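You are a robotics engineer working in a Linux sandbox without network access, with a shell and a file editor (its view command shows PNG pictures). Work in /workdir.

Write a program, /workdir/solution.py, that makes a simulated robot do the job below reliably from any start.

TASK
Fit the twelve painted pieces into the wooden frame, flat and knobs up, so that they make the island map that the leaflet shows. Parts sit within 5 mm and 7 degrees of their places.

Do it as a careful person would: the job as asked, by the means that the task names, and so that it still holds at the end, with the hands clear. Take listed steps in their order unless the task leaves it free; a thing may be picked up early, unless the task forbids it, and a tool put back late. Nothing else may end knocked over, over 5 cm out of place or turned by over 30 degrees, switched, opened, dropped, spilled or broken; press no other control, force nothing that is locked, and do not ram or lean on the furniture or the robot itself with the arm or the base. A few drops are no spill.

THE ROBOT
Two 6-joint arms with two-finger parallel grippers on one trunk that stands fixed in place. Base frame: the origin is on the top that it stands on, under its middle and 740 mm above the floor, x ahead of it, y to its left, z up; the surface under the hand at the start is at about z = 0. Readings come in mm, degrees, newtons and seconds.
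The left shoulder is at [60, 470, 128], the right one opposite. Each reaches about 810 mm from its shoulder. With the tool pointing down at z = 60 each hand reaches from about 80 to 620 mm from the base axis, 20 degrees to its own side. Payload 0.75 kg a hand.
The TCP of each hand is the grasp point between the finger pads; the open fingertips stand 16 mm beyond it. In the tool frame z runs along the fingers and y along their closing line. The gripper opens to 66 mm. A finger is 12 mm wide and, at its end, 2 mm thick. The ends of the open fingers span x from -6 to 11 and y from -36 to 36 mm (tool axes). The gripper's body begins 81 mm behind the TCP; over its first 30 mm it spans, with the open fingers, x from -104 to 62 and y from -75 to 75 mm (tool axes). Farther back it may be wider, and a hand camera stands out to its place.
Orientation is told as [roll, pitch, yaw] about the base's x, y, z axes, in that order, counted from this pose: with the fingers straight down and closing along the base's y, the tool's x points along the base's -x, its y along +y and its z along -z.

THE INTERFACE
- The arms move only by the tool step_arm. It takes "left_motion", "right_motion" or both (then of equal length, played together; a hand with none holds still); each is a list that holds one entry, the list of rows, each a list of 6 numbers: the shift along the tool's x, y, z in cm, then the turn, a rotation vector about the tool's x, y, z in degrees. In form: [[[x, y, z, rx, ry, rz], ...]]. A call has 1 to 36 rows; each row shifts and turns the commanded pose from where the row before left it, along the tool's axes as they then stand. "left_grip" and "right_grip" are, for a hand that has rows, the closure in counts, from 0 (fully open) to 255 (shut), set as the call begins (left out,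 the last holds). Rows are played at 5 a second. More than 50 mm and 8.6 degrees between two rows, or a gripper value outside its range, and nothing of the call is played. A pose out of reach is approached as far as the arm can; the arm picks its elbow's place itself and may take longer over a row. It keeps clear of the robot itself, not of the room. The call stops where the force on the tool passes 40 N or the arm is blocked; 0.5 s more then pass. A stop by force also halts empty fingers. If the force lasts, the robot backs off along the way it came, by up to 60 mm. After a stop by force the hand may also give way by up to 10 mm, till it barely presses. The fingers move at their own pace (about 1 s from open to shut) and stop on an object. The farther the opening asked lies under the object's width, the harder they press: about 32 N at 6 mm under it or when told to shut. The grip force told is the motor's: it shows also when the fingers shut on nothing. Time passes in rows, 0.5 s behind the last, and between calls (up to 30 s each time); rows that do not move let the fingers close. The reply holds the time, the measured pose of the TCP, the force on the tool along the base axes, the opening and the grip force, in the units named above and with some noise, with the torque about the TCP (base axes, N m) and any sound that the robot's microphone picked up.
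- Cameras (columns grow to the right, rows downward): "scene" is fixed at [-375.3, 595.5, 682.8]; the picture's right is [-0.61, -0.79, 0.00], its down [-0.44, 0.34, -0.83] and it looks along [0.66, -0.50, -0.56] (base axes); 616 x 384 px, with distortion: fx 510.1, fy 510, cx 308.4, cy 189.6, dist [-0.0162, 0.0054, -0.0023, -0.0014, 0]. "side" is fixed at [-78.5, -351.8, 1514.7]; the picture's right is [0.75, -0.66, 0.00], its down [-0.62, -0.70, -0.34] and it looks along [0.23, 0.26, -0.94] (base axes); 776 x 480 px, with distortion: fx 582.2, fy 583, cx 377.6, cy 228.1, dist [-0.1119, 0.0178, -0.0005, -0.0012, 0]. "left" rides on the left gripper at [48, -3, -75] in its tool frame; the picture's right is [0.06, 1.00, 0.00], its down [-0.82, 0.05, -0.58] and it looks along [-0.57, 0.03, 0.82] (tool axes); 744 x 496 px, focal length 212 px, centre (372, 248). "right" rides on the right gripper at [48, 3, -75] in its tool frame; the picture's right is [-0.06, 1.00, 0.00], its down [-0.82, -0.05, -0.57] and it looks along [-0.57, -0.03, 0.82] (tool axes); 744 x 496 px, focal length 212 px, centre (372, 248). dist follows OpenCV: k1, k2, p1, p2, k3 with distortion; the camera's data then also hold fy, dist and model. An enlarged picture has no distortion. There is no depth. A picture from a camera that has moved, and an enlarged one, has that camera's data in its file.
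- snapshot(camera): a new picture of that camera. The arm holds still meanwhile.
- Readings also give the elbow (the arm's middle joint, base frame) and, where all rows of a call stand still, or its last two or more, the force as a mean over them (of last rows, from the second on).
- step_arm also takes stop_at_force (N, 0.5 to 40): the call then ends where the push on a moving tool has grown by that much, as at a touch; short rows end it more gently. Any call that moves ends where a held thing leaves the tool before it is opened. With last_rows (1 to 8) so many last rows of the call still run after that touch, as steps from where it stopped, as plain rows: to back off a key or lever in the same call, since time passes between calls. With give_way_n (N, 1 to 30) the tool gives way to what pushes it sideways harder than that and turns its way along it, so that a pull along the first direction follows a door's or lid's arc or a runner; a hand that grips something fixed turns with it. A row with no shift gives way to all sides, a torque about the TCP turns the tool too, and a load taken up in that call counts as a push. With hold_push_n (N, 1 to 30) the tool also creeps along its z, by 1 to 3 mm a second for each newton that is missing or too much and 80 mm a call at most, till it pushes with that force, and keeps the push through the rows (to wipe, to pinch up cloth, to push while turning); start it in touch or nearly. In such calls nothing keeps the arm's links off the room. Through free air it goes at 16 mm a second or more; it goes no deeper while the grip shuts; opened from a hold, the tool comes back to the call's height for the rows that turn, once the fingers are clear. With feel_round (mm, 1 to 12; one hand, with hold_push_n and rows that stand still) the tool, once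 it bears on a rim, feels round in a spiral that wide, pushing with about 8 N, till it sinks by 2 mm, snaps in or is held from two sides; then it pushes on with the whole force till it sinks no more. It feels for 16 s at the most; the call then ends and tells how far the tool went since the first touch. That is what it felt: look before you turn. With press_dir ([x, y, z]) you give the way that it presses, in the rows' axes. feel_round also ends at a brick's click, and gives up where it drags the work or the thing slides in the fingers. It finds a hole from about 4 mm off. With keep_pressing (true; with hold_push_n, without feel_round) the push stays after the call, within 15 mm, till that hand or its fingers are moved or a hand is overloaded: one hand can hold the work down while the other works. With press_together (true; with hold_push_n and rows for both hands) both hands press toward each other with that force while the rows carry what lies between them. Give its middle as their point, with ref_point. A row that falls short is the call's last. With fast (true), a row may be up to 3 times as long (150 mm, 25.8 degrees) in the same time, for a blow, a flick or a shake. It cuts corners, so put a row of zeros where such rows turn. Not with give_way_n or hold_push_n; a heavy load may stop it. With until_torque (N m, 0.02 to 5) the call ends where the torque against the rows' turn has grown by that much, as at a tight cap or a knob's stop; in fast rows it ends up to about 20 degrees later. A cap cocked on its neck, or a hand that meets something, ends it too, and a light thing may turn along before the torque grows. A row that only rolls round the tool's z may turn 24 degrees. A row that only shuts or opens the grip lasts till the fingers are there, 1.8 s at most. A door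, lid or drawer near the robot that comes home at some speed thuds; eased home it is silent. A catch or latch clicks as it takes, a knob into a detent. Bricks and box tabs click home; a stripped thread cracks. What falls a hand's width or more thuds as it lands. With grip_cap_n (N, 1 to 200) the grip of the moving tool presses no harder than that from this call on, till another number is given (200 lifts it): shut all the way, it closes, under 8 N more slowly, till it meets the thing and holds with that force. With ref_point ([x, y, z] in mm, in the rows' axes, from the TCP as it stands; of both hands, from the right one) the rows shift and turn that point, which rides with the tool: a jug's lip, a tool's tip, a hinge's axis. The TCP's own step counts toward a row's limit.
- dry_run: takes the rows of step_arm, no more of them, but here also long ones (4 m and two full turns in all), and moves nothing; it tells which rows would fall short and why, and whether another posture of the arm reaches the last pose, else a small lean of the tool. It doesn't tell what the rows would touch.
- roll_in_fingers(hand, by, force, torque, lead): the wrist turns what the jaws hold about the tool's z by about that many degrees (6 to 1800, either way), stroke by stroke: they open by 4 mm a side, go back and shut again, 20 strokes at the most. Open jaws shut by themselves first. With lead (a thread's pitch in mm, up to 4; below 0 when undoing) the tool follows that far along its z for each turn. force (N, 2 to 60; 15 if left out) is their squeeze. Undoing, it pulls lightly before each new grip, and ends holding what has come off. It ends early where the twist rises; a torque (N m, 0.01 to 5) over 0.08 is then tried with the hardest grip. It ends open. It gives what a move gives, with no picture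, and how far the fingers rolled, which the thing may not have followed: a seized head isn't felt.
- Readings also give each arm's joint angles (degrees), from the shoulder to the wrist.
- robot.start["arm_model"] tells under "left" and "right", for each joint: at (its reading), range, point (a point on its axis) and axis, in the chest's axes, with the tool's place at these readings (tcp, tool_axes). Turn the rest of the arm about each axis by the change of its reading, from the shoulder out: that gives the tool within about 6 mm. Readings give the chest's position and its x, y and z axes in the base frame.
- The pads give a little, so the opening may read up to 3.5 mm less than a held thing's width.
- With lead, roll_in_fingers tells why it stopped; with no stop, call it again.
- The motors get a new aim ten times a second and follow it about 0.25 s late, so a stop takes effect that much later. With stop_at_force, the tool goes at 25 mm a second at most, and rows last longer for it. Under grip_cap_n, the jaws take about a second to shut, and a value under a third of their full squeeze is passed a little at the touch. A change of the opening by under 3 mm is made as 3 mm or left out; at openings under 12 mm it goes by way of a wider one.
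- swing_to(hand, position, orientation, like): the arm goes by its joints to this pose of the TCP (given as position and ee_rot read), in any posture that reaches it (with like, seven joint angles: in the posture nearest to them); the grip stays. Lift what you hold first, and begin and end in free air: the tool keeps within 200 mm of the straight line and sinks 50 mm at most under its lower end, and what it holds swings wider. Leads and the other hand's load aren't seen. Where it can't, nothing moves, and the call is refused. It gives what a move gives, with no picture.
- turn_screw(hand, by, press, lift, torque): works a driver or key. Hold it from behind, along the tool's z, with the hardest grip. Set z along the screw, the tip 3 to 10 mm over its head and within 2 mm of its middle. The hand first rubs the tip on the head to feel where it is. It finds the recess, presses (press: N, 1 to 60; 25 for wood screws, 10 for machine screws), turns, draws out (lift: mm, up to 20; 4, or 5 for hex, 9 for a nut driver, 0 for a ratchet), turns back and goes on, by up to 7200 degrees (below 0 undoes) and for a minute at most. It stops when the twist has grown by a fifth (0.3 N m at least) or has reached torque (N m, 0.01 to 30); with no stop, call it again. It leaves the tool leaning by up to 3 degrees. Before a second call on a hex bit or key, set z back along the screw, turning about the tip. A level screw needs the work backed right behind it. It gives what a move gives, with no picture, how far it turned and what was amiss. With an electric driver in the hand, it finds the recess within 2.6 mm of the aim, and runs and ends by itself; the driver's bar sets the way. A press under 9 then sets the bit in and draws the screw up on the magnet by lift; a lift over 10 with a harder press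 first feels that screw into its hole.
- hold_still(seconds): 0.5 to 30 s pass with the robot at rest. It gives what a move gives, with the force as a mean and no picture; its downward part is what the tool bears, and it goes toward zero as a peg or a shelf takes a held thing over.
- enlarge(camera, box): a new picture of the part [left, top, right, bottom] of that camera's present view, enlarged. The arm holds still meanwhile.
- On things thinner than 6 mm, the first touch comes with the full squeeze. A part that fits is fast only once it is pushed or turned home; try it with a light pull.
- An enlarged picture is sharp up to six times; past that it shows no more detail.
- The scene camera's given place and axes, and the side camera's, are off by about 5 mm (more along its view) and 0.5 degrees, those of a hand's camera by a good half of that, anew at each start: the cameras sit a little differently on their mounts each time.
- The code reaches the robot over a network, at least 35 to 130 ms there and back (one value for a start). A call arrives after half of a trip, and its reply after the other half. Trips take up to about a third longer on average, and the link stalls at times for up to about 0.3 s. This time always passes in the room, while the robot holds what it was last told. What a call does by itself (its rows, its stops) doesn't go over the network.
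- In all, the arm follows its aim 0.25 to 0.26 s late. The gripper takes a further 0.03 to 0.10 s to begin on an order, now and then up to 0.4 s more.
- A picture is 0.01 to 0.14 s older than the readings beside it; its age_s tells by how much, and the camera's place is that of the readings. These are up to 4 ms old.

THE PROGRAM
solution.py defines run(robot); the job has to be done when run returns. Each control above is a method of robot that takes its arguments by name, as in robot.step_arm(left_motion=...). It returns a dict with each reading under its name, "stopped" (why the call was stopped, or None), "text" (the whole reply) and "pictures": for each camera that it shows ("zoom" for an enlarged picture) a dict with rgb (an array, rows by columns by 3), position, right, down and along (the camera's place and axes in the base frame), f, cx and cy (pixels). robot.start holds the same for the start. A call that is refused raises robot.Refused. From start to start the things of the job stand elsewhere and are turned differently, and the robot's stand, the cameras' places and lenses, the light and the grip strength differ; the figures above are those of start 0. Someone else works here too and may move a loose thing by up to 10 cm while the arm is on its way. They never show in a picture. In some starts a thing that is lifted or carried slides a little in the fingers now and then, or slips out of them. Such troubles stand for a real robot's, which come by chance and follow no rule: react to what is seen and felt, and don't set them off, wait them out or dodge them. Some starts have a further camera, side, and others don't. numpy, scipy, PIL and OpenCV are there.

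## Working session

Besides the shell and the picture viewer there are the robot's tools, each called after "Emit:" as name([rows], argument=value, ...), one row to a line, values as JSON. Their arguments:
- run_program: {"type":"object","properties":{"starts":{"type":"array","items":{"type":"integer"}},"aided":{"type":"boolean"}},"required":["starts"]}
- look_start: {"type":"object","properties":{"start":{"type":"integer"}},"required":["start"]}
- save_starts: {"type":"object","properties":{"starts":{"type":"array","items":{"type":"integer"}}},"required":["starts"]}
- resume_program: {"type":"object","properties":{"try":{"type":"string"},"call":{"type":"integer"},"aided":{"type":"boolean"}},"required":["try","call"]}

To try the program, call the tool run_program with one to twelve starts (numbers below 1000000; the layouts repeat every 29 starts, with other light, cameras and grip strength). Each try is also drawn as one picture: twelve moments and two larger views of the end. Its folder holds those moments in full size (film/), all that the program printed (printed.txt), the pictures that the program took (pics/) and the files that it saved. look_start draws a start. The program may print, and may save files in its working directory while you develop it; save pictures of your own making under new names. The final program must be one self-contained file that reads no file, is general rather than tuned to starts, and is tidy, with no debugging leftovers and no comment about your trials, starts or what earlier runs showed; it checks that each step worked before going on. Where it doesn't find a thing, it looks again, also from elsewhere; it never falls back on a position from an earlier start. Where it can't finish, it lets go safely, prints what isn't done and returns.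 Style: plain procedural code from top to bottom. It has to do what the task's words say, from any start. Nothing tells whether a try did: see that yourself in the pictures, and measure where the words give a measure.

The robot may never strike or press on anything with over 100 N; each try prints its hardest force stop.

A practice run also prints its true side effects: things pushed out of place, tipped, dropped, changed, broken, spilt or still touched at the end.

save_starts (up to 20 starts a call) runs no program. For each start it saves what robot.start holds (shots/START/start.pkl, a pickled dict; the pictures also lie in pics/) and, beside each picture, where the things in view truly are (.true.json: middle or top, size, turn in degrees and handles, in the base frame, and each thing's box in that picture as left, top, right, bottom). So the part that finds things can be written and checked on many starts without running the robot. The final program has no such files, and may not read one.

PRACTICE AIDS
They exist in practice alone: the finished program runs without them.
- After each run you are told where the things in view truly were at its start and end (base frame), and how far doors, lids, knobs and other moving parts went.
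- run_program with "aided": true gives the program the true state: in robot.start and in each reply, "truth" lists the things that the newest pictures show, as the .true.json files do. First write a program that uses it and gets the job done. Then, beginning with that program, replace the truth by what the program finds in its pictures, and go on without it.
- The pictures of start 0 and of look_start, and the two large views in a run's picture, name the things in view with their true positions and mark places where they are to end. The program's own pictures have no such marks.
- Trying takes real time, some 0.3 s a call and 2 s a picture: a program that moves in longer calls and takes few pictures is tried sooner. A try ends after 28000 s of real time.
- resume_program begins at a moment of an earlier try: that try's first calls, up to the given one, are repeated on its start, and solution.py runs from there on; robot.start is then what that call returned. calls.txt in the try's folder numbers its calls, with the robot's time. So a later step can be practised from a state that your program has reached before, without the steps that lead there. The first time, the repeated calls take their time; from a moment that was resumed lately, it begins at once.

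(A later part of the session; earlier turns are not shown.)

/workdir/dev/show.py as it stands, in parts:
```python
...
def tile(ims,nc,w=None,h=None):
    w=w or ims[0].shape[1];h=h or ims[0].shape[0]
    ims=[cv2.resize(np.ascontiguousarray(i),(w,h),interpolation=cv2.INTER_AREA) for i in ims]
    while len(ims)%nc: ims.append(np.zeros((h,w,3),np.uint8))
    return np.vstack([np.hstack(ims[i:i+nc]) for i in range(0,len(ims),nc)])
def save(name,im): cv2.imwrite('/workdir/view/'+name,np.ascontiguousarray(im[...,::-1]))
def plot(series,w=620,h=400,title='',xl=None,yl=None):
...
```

Emit:
run_program(starts=[3,9])

```text
start 3: the program ran to its end; ended at 221 s after 255 calls; force stops 0; side effects: none; picture: runs/009_start3/film.png
truly, at the start (base frame, mm): map piece middle [366.0, -344.0, 14.0], turned 84.0 degrees; map piece middle [271.0, 204.0, 14.0], turned -118.0 degrees; map piece middle [248.0, -319.0, 14.0], turned -132.0 degrees; map piece middle [424.0, 126.0, 14.0], turned -105.0 degrees; map piece middle [495.0, -368.0, 14.0], turned 16.0 degrees; map piece middle [183.0, 344.0, 14.0], turned -32.0 degrees; map piece middle [162.0, -10.0, 14.0], turned -1.0 degrees; map piece middle [475.0, -501.0, 14.0], turned 165.0 degrees; map piece middle [406.0, -242.0, 14.0], turned 77.0 degrees; map piece middle [523.0, 408.0, 14.0], turned -91.0 degrees; map piece middle [417.0, 263.0, 14.0], turned -41.0 degrees; map piece middle [351.0, -534.0, 14.0], turned 92.0 degrees; puzzle frame middle [357.0, -60.0, 12.0], turned -90.0 degrees; map puzzle leaflet middle [584.0, -50.0, 133.0], turned -90.0 degrees
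truly, at the end (base frame, mm): map piece middle [366.0, -344.0, 14.0], turned 84.0 degrees; map piece middle [271.0, 204.0, 14.0], turned -118.0 degrees; map piece middle [248.0, -319.0, 14.0], turned -132.0 degrees; map piece middle [424.0, 126.0, 14.0], turned -105.0 degrees; map piece middle [495.0, -368.0, 14.0], turned 16.0 degrees; map piece middle [183.0, 344.0, 14.0], turned -32.0 degrees; map piece middle [162.0, -10.0, 14.0], turned -1.0 degrees; map piece middle [475.0, -501.0, 14.0], turned 165.0 degrees; map piece middle [406.0, -242.0, 14.0], turned 77.0 degrees; map piece middle [523.0, 408.0, 14.0], turned -91.0 degrees; map piece middle [417.0, 263.0, 14.0], turned -41.0 degrees; map piece middle [351.0, -534.0, 14.0], turned 92.0 degrees; puzzle frame middle [357.0, -60.0, 12.0], turned -90.0 degrees; map puzzle leaflet middle [584.0, -50.0, 133.0], turned -90.0 degrees; model tree middle [277.0, 738.0, 22.0], turned -90.0 degrees; model tree middle [337.0, 738.0, 22.0], turned -90.0 degrees
left cmd [250. 550. 200.] off [ 0.6 -1.1 -1.7] [-1.  0.  0.] F [3.3, 1.0, 3.2] gap 65.9 None [] t 3.0 0.7
right cmd [ 300. -250.  120.] off [ 1.2  0.5 -2.3] [-0.2  0.5 -0.1] F [5.1, 5.3, 0.8] gap 65.9 None [] t 5.2 0.5
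right cmd [ 300. -100.   90.] off [ 0.  -1.5  1. ] [ 0.2 -0.2 -0.1] F [-5.3, -6.5, -1.0] gap 65.9 None [] t 7.7 0.5

start 9: the program ran to its end; ended at 213 s after 255 calls; force stops 0; side effects: none; picture: runs/009_start9/film.png
truly, at the start (base frame, mm): map piece middle [382.0, -395.0, 14.0], turned -51.0 degrees; map piece middle [113.0, 270.0, 14.0], turned -154.0 degrees; map piece middle [101.0, -341.0, 14.0], turned 104.0 degrees; map piece middle [456.0, 181.0, 14.0], turned -155.0 degrees; map piece middle [118.0, -128.0, 14.0], turned -60.0 degrees; map piece middle [379.0, 405.0, 14.0], turned -152.0 degrees; map piece middle [247.0, 170.0, 14.0], turned -28.0 degrees; map piece middle [521.0, -476.0, 14.0], turned 77.0 degrees; map piece middle [332.0, -278.0, 14.0], turned 166.0 degrees; map piece middle [544.0, 385.0, 14.0], turned -116.0 degrees; map piece middle [371.0, 299.0, 14.0], turned -99.0 degrees; map piece middle [238.0, -414.0, 14.0], turned -61.0 degrees; puzzle frame middle [357.0, -60.0, 12.0], turned -90.0 degrees; map puzzle leaflet middle [601.0, -95.0, 133.0], turned -95.0 degrees
truly, at the end (base frame, mm): map piece middle [382.0, -395.0, 14.0], turned -51.0 degrees; map piece middle [113.0, 270.0, 14.0], turned -154.0 degrees; map piece middle [101.0, -341.0, 14.0], turned 104.0 degrees; map piece middle [456.0, 181.0, 14.0], turned -155.0 degrees; map piece middle [118.0, -128.0, 14.0], turned -60.0 degrees; map piece middle [379.0, 405.0, 14.0], turned -152.0 degrees; map piece middle [247.0, 170.0, 14.0], turned -28.0 degrees; map piece middle [521.0, -476.0, 14.0], turned 77.0 degrees; map piece middle [332.0, -278.0, 14.0], turned 166.0 degrees; map piece middle [544.0, 385.0, 14.0], turned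 -116.0 degrees; map piece middle [371.0, 299.0, 14.0], turned -99.0 degrees; map piece middle [238.0, -414.0, 14.0], turned -61.0 degrees; puzzle frame middle [357.0, -60.0, 12.0], turned -90.0 degrees; map puzzle leaflet middle [601.0, -95.0, 133.0], turned -95.0 degrees; model tree middle [277.0, 738.0, 22.0], turned -90.0 degrees; model tree middle [337.0, 738.0, 22.0], turned -90.0 degrees
left cmd [250. 550. 200.] off [ 0.4 -1.8  1.5] [-0.8 -0.1  0.1] F [1.5, 1.5, 3.4] gap 66.0 None [] t 3.2 0.7
right cmd [ 300. -250.  120.] off [ 1.4 -0.8  0. ] [-0.   0.4  0.3] F [4.0, 4.6, 0.4] gap 66.0 None [] t 5.2 0.5
right cmd [ 300. -100.   90.] off [-0.2 -1.2  1.9] [ 0.  -0.1  0. ] F [-4.3, -6.2, -0.2] gap 66.0 None [] t 7.5 0.5
```

```bash
cd /workdir; cat > dev/an6.py <<'E'
import sys;sys.path.insert(0,'dev')
from show import *
np.set_printoptions(linewidth=200,suppress=True,precision=2)
ims=[];G=[]
for s in(3,9):
    L=pickle.load(open(f'runs/009_start{s}/log.pkl','rb'))
    G+=[l['pic']['rgb'] for l in L if 'pic' in l]
    S=[l for l in L if l['tag']=='s'][1:]
    c=np.array([l['c'] for l in S]).reshape(4,61,6);q=np.array([l['q'] for l in S]).reshape(4,61,6)
    for j in(0,1,2,5):
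        ims.append(plot([(c[t,1:,j]-q[t,:-1,j],q[t,1:,j]-q[t,:-1,j],0) for t in range(4)],480,400,f'start {s} j{j}: move vs cmd-q'))
    print('wrist slips',(np.abs(np.diff(q[...,3:5],axis=1))>.15).mean((0,1)))
save('z.png',tile(ims,4));save('z2.jpg',tile(G,3,620,400))
E
python3 dev/an6.py
```

```text
wrist slips [0.09 0.21]
wrist slips [0.13 0.25]
```

View /workdir/view/z.png

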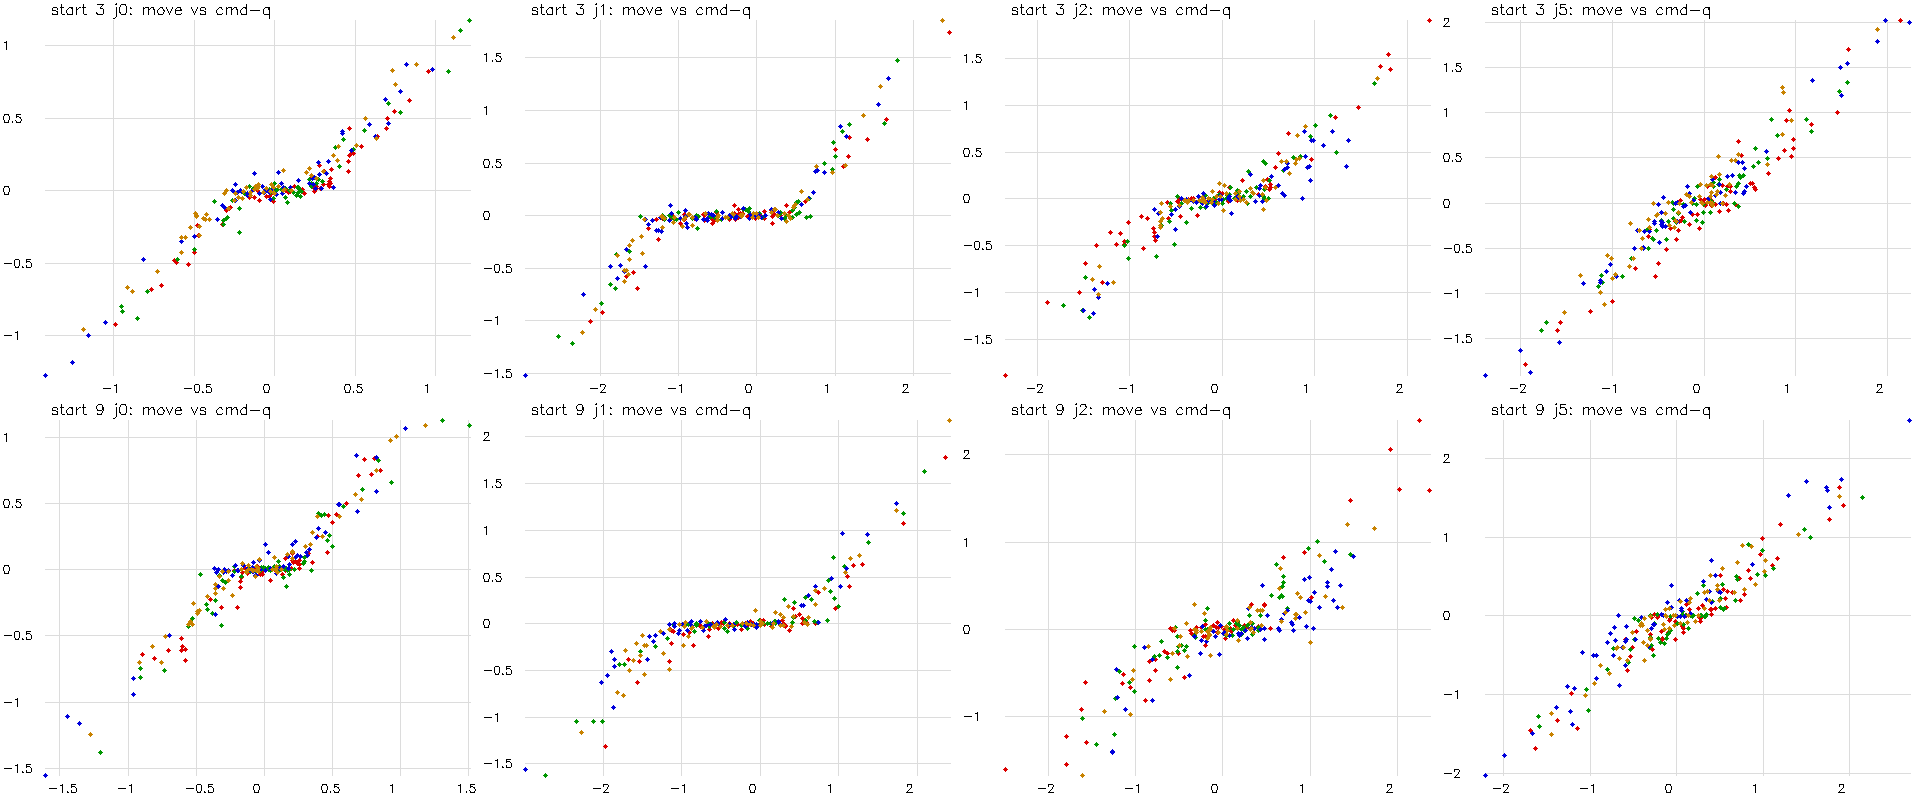

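View /workdir/view/z2.jpg

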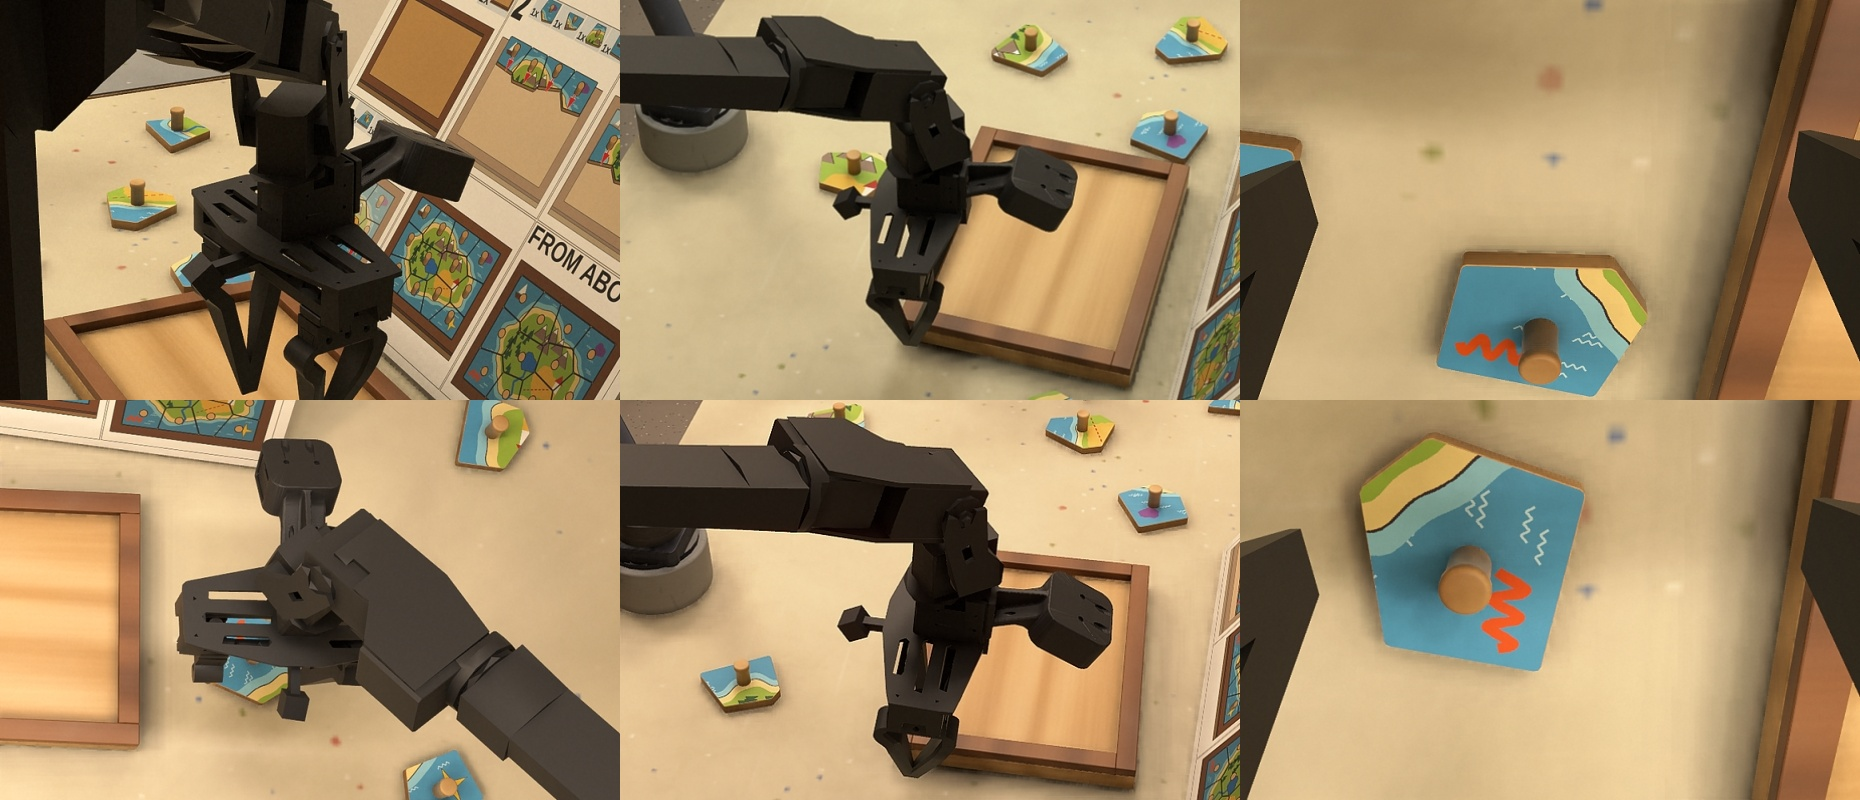

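```bash
cd /workdir && ls -la . dev view runs | head -120 && cat dev/lib0.py
```

```text
.:
total 40
drwxr-xr-x  8 agent agent 4096 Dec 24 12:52 .
drwxr-xr-x 22 root  root  4096 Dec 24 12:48 ..
drwxr-xr-x  2 agent agent 4096 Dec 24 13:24 dev
drwxr-xr-x  2 agent agent 4096 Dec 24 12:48 pics
drwxr-xr-x 10 agent agent 4096 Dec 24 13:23 runs
drwxr-xr-x 31 agent agent 4096 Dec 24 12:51 shots
-rw-r--r--  1 agent agent 4908 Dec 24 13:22 solution.py
drwxr-xr-x  3 agent agent 4096 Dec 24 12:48 start0
drwxr-xr-x  2 agent agent 4096 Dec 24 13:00 view

dev:
total 18804
drwxr-xr-x 2 agent agent     4096 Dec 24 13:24 .
drwxr-xr-x 8 agent agent     4096 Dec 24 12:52 ..
-rw-r--r-- 1 agent agent     1207 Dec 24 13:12 an2.py
-rw-r--r-- 1 agent agent      642 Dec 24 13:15 an4.py
-rw-r--r-- 1 agent agent     1041 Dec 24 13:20 an5.py
-rw-r--r-- 1 agent agent      687 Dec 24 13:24 an6.py
-rw-r--r-- 1 agent agent     2378 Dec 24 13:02 ba1.py
-rw-r--r-- 1 agent agent     3214 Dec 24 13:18 ba2.py
-rw-r--r-- 1 agent agent     1944 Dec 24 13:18 ba3.py
-rw-r--r-- 1 agent agent      796 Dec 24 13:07 col.py
-rw-r--r-- 1 agent agent     2809 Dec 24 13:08 fr1.py
-rw-r--r-- 1 agent agent     1209 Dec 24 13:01 geo.py
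-rw-r--r-- 1 agent agent     1452 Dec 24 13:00 leaf.py
-rw-r--r-- 1 agent agent     3429 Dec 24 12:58 lib0.py
-rw-r--r-- 1 agent agent      833 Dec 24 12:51 mont.py
-rw-r--r-- 1 agent agent   300026 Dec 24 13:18 obs1.pkl
-rw-r--r-- 1 agent agent 10428969 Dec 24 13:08 obs2.pkl
-rw-r--r-- 1 agent agent  8432552 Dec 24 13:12 obs3.pkl
-rw-r--r-- 1 agent agent      801 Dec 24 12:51 ov.py
-rw-r--r-- 1 agent agent      320 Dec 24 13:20 seeds.npy
-rw-r--r-- 1 agent agent      320 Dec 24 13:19 seeds2.npy
-rw-r--r-- 1 agent agent     1582 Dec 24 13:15 show.py
-rw-r--r-- 1 agent agent     1996 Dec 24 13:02 vis0.py
-rw-r--r-- 1 agent agent     2361 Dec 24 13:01 voro.py

runs:
total 40
drwxr-xr-x 10 agent agent 4096 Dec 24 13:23 .
drwxr-xr-x  8 agent agent 4096 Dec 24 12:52 ..
drwxr-xr-x  3 agent agent 4096 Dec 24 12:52 003_start26
drwxr-xr-x  4 agent agent 4096 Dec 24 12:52 004_start0
drwxr-xr-x  4 agent agent 4096 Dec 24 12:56 005_start0
drwxr-xr-x  4 agent agent 4096 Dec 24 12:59 006_start0
drwxr-xr-x  4 agent agent 4096 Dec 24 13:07 007_start0
drwxr-xr-x  4 agent agent 4096 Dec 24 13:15 008_start1
drwxr-xr-x  4 agent agent 4096 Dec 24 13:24 009_start3
drwxr-xr-x  4 agent agent 4096 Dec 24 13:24 009_start9

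view:
total 9148
drwxr-xr-x 2 agent agent    4096 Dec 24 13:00 .
drwxr-xr-x 8 agent agent    4096 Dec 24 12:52 ..
-rw-r--r-- 1 agent agent  805919 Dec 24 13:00 big.png
-rw-r--r-- 1 agent agent 1874060 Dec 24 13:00 leaf.png
-rw-r--r-- 1 agent agent  687546 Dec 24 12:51 m_right_a.jpg
-rw-r--r-- 1 agent agent  602063 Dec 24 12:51 m_right_b.jpg
-rw-r--r-- 1 agent agent  723135 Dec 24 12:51 m_scene_a.jpg
-rw-r--r-- 1 agent agent  591522 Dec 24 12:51 m_scene_b.jpg
-rw-r--r-- 1 agent agent  738117 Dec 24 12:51 m_side_a.jpg
-rw-r--r-- 1 agent agent  616036 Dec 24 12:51 m_side_b.jpg
-rw-r--r-- 1 agent agent 1617312 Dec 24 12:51 r0.png
-rw-r--r-- 1 agent agent  595288 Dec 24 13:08 z.jpg
-rw-r--r-- 1 agent agent  107039 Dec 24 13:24 z.png
-rw-r--r-- 1 agent agent  378064 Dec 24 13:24 z2.jpg
import numpy as np, pickle, time
from scipy.spatial.transform import Rotation as Rot
R0=np.diag([-1.,1,-1])
def read_pose(r,h):
    return np.array(r[h+'_position'],float), Rot.from_euler('xyz',r[h+'_ee_rot'],degrees=True).as_matrix()@R0
def ori(yaw,pitch=0,roll=0):
    return Rot.from_euler('xyz',[roll,pitch,yaw],degrees=True).as_matrix()@R0
def rows_to(p,R,p1,R1,step=30,ang=7):
    rv=Rot.from_matrix(R.T@R1).as_rotvec(degrees=True)
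    n=int(max(1,np.ceil(np.linalg.norm(p1-p)/step),np.ceil(np.linalg.norm(rv)/ang)))
    rows=[];Rc=R
    for i in range(n):
        rows.append([float(v) for v in list(Rc.T@(p1-p)/n/10)+list(rv/n)])
        Rc=Rc@Rot.from_rotvec(rv/n,degrees=True).as_matrix()
    return rows
LOG=[]
class Arm:
    def __init__(s,robot,h):
        s.robot=robot;s.h=h;s.p,s.R=read_pose(robot.start,h);s.r=robot.start
    def go(s,p=None,R=None,step=30,extra=0,grip=None,quiet=False,**kw):
        p=s.p if p is None else np.array(p,float);R=s.R if R is None else R
        rows=rows_to(s.p,s.R,p,R,step)+[[0.]*6]*extra
        if grip is not None: kw[s.h+'_grip']=grip
        t=time.time()
        for i in range(0,len(rows),36):
            r=s.robot.step_arm(**{s.h+'_motion':[rows[i:i+36]]},**kw)
        s.p,s.R=p,R;s.r=r
        q,Q=read_pose(r,s.h)
        if not quiet: print(s.h,'cmd',p.round(1),'off',(q-p).round(1),Rot.from_matrix(Q@R.T).as_rotvec(degrees=True).round(1),'F',r[s.h+'_force'],'gap',r[s.h+'_finger_gap'],r['stopped'],[l for l in r['text'].split('\n') if 'reach' in l],'t',r['time'],round(time.time()-t,1))
        return r
    def shot(s,tag,box=None,cam=None):
        cam=cam or s.h
        r=s.robot.snapshot(camera=cam) if box is None else s.robot.enlarge(camera=cam,box=[int(v) for v in box])
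        pic=list(r['pictures'].values())[0]
        LOG.append(dict(tag=tag,cam=cam,pic=pic,cmd=(s.p.copy(),s.R.copy()),read={k:v for k,v in s.r.items() if k not in('pictures','text')},truth=r.get('truth')))
        return pic
def proj(pic,P):
    d=np.asarray(P,float)-pic['position']
    z=d@pic['along']
    return np.stack([pic['cx']+pic['f']*(d@pic['right'])/z,pic['cy']+pic['f']*(d@pic['down'])/z],-1)
def dump():
    pickle.dump(LOG,open('log.pkl','wb'))
JI=[0,1,3,4,5,6]
def fk(m,q):
    R=np.eye(3);t=np.zeros(3);J=[]
    for k,j in enumerate(JI):
        ax=np.array(m['axis'][j]);ax=ax/np.linalg.norm(ax);pt=np.array(m['point'][j])
        J.append((R@ax,R@pt+t))
        Q=Rot.from_rotvec(ax*(q[k]-m['at'][j]),degrees=True).as_matrix()
        t=t+R@(pt-Q@pt);R=R@Q
    p=R@np.array(m['tcp'])+t
    T=Rot.from_matrix(np.array(m['tool_axes']).T).as_matrix()
    Jm=np.array([list(np.cross(a,p-b)*np.pi/180)+list(a) for a,b in J]).T
    return p+[0,0,128],R@T,Jm
def ik(m,p,R,q):
    q=np.array(q,float)
    for i in range(30):
        p0,R0_,J=fk(m,q)
        e=np.r_[p-p0,Rot.from_matrix(R@R0_.T).as_rotvec(degrees=True)]
        d=np.linalg.solve(J.T@J+1e-4*np.eye(6),J.T@e)
        q+=d*min(1,10/np.abs(d).max()) if np.abs(d).max()>0 else 0
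        if np.abs(d).max()<1e-5:break
    return q
def qread(r,h): return np.array(r[h+'_joint angles'])[JI]
def boxat(pic,P,half):
    u=proj(pic,P); w=half*pic['f']/((np.array(P)-pic['position'])@pic['along'])
    w=max(w,41.4)
    return [u[0]-1.5*w,u[1]-w,u[0]+1.5*w,u[1]+w]
def clipbox(b):
    b=np.array(b);b[[0,2]]+=max(0,-b[0])-max(0,b[2]-744);b[[1,3]]+=max(0,-b[1])-max(0,b[3]-496);return np.clip(b,0,[744,496,744,496])
```

```bash
cd /workdir && cat dev/vis0.py dev/geo.py dev/fr1.py dev/show.py
```

```text
import numpy as np, cv2
from scipy.spatial.transform import Rotation as Rot
from scipy.optimize import least_squares
from scipy.ndimage import gaussian_filter1d
def pose(R,p):
    T=np.eye(4);T[:3,:3]=R;T[:3,3]=p;return T
def planar(x,y,yaw,z=0): return pose(Rot.from_euler('z',yaw,degrees=True).as_matrix(),[x,y,z])
def delta(x): return pose(Rot.from_rotvec(x[3:6],degrees=True).as_matrix(),x[:3])
def app(T,P): return np.asarray(P)@T[:3,:3].T+T[:3,3]
inv=np.linalg.inv
def campose(pic): return pose(Rot.from_matrix(np.array([pic['right'],pic['down'],pic['along']]).T).as_matrix(),pic['position'])
def px(pic,P): return P[...,:2]/P[...,2:]*pic['f']+[pic['cx']-.5,pic['cy']-.5]
def edge_pts(poly,z,step,margin):
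    P=[];N=[];I=[]
    for k,(a,b) in enumerate(zip(poly,np.roll(poly,-1,0))):
        L=np.linalg.norm(b-a);t=(b-a)/L
        if L<2*margin+step: continue
        for s in np.linspace(margin,L-margin,int((L-2*margin)/step)+1):
            P.append([*(a+t*s),z]);N.append([t[1],-t[0],0]);I.append(k)
    return np.array(P),np.array(N),np.array(I)
def img_normals(pic,T,P,N):
    u=px(pic,app(T,P));t=px(pic,app(T,P+np.cross([0,0,1],N)))-u;o=px(pic,app(T,P+N))-u
    t/=np.linalg.norm(t,axis=1)[:,None];n=np.c_[t[:,1],-t[:,0]]
    n*=np.sign((n*o).sum(1))[:,None]
    return u,n,t
def search(ch,u,n,t,reach,sig=1.0,along=1):
    o=np.arange(-reach-3*sig,reach+3*sig+.01,.5)
    prof=0
    for s in np.arange(-along,along+1):
        q=(u[:,None]+o[None,:,None]*n[:,None]+s*t[:,None]).astype(np.float32)
        prof=prof+cv2.remap(ch,q[...,0],q[...,1],cv2.INTER_LINEAR,borderMode=cv2.BORDER_CONSTANT,borderValue=np.nan)
    prof/=2*along+1
    ok=np.isfinite(prof).all(1);prof=np.nan_to_num(prof)
    g=-gaussian_filter1d(prof,sig*2,axis=1,order=1,mode='nearest')*sig*2*2.5
    m=int(6*sig)
    k=g[:,m:-m].argmax(1)+m;i=np.arange(len(u))
    a,b,c=g[i,k-1],g[i,k],g[i,k+1]
    ok&=(b>=a)&(b>=c)
    d=o[k]+.25*(a-c)/np.minimum(a-2*b+c,-1e-9)
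    return u+n*d[:,None],np.where(ok,b,0)
import numpy as np
S=np.load('/workdir/dev/seeds.npy')
def clip(P,n,d):
    out=[]
    for a,b in zip(P,np.roll(P,-1,0)):
        da,db=a@n-d,b@n-d
        if da<=0: out.append(a)
        if da*db<0: out.append(a+(b-a)*da/(da-db))
    return np.array(out)
def cell(i,inset):
    P=np.array([[-1,-1],[1,-1],[1,1],[-1,1]])*np.array([108-inset,81-inset])
    for j in range(12):
        if j!=i:
            n=S[j]-S[i];n=n/np.linalg.norm(n);P=clip(P,n,n@(S[i]+S[j])/2-inset)
    return P
def centroid(P):
    Q=np.roll(P,-1,0);c=P[:,0]*Q[:,1]-P[:,1]*Q[:,0]
    return ((P+Q)*c[:,None]).sum(0)/3/c.sum()
if __name__=='__main__':
    T=[(54,52),(64,61),(66,50),(59,60),(51,63),(68,59),(70,58),(52,62),(64,58),(66,50),(66,69),(63,46)]
    K=np.array([(253,249),(555,297),(872,228),(1229,274),(243,577),(583,625),(950,511),(1258,633),(290,907),(643,940),(932,841),(1228,942)])
    K=(K/6-[124.479,97.49])*[216/215.208,-162/161.063]
    for i in range(12):
        P=cell(i,.5);Q=cell(i,2.5);Q2=cell(i,2.0)
        print(i,T[i],np.ptp(P,axis=0).round(1),(np.ptp(Q,axis=0)+4).round(1),(np.ptp(Q2,axis=0)+3).round(1),'knob',K[i].round(1),centroid(P).round(1),P.mean(0).round(1),'bbc',((Q.max(0)+Q.min(0))/2).round(1))
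import sys;sys.path.insert(0,'dev')
from show import *
from vis0 import *
L=pickle.load(open('runs/007_start0/log.pkl','rb'))
M=L.pop()
F=planar(307,-60,0)
OUT=np.array([[-1,-1],[1,-1],[1,1],[-1,1]])*[97.5,124.5]
INN=(np.array([[-1,-1],[1,-1],[1,1],[-1,1]])*[81.5,108.5])
def model(T):
    c=inv(T)[:3,3]
    P,N,I=edge_pts(OUT,24,2,4)
    vis=((c-P)*N).sum(1)>0
    P[vis,2]=0
    Q,K,J=edge_pts(INN,24,2,4);K=-K
    v2=((c-Q)*K).sum(1)>0
    Q[v2,2]=16
    return np.r_[P,Q],np.r_[N,K],np.r_[vis*1,2+v2*1],np.r_[I,J+4]
def fitframe(pic,T,reaches=(30,20,10,5,3,2)):
    rgb=pic['rgb'].astype(np.float32)
    g=np.log(rgb[...,1]+10)
    bl=cv2.GaussianBlur(rgb,(0,0),1)
    dark=cv2.dilate(cv2.morphologyEx(((bl[...,0]<75)&(bl[...,0]<1.5*bl[...,1]+3)).astype(np.uint8),cv2.MORPH_OPEN,np.ones((5,5))),np.ones((9,9)))>0
    red=np.log(bl[...,0]+5)-np.log(bl[...,1]+5)
    for reach in reaches:
        P,N,kind,I=model(T)
        k=app(T,P)[:,2]>20;P,N,kind,I=P[k],N[k],kind[k],I[k]
        u,n,t=img_normals(pic,T,P,N)
        if reach>6:
            ch=red.copy();ch[dark]=.15
            q,s=search(ch,u,n,t,reach,2.0);ok=(s>.17)&(kind<2)
        else:
            ch=-rgb[...,1].copy();ch[dark]=np.nan
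            q,s=search(ch,u,n,t,reach,1.0);ok=s>20
        w=np.array([1,.05,.05,.02])[kind] if reach<6 else np.ones(len(P))
        C=planar(0,0,0,24)
        def f(x):
            u=px(pic,app(T@C@delta(x)@inv(C),P[ok]))
            return np.r_[((u-q[ok])*n[ok]).sum(1)*w[ok],x*reach*.01]
        r=least_squares(f,np.zeros(6),loss='cauchy',f_scale=reach/6)
        T=T@C@delta(r.x)@inv(C)
    e=r.fun[:-6]/w[ok]
    return T,e,kind[ok],I[ok],q[ok],P[ok],N[ok]
if __name__=='__main__':
  ims=[];out=[];prev={}
  for l in L:
    if l['tag'][0] not in 'rj':continue
    pic=l['pic'];C=campose(pic)
    if l['tag']=='r' or l['cam'] not in prev: T,*rest=fitframe(pic,inv(C)@F)
    else: T,*rest=fitframe(pic,inv(C@prev[l['cam']])@F,(10,5,3,2))
    e,kind,I,q,P,N=rest
    Ct=F@inv(T)
    if l['tag']!='r': prev[l['cam']]=inv(C)@Ct
    out.append(dict(tag=l['tag'],h=l['cam'],C=C,Ct=Ct,cmd=l['cmd'],read=l['read'],n=[(I==k).sum() for k in range(4)],e=np.median(np.abs(e[kind==0])),q=q,P=P,N=N,kind=kind,pic={k:v for k,v in pic.items() if k!='rgb'}))
    if l['tag']=='r':
        print(l['cam'],(Ct[:3,3]-C[:3,3]).round(1),Rot.from_matrix(Ct[:3,:3]@C[:3,:3].T).as_rotvec(degrees=True).round(2),np.array(out[-1]['n']),[round(float(np.median(e[kind==k])),2) if (kind==k).any() else None for k in range(4)],out[-1]['e'].round(2))
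        im=pic['rgb'].copy()
        for p,k,ee in zip(q,kind,e): cv2.circle(im,tuple(p.round().astype(int)),2,[(255,0,0),(0,255,0),(0,0,255),(0,255,255)][k],-1)
        ims.append(im)
  save('z.jpg',tile(ims[::3][:12],4,480,320))
  pickle.dump((out,M),open('dev/obs2.pkl','wb'))
import pickle,cv2,numpy as np,sys
def tile(ims,nc,w=None,h=None):
    w=w or ims[0].shape[1];h=h or ims[0].shape[0]
    ims=[cv2.resize(np.ascontiguousarray(i),(w,h),interpolation=cv2.INTER_AREA) for i in ims]
    while len(ims)%nc: ims.append(np.zeros((h,w,3),np.uint8))
    return np.vstack([np.hstack(ims[i:i+nc]) for i in range(0,len(ims),nc)])
def save(name,im): cv2.imwrite('/workdir/view/'+name,np.ascontiguousarray(im[...,::-1]))
def plot(series,w=620,h=400,title='',xl=None,yl=None):
    im=np.full((h,w,3),255,np.uint8)
    X=np.concatenate([np.asarray(s[0],float) for s in series]);Y=np.concatenate([np.asarray(s[1],float) for s in series])
    x0,x1=xl or (X.min(),X.max()+1e-9);y0,y1=yl or (Y.min(),Y.max()+1e-9)
    f=lambda x,y:(int(45+(x-x0)/(x1-x0)*(w-55)),int(h-25-(y-y0)/(y1-y0)*(h-45)))
    def ticks(a,b):
        s=10**np.floor(np.log10((b-a)/4));s*=[k for k in(1,2,5,10) if (b-a)/(s*k)<11][0];return np.arange(np.ceil(a/s)*s,b,s)
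    for x in ticks(x0,x1): cv2.line(im,f(x,y0),f(x,y1),(220,220,220));cv2.putText(im,f'{round(x,6):g}',(f(x,y0)[0]-12,h-8),0,.4,(0,0,0))
    for y in ticks(y0,y1): cv2.line(im,f(x0,y),f(x1,y),(220,220,220));cv2.putText(im,f'{round(y,6):g}',(2,f(x0,y)[1]+4),0,.4,(0,0,0))
    cols=[(220,0,0),(0,150,0),(0,0,220),(200,130,0),(150,0,150),(0,150,150)]
    for k,s in enumerate(series):
        pts=[f(x,y) for x,y in zip(s[0],s[1])]
        if len(s)<3: cv2.polylines(im,[np.array(pts)],False,cols[k%6],1,cv2.LINE_AA)
        for p in pts: cv2.circle(im,p,2,cols[k%6],-1)
    cv2.putText(im,title,(50,14),0,.5,(0,0,0))
    return im
```

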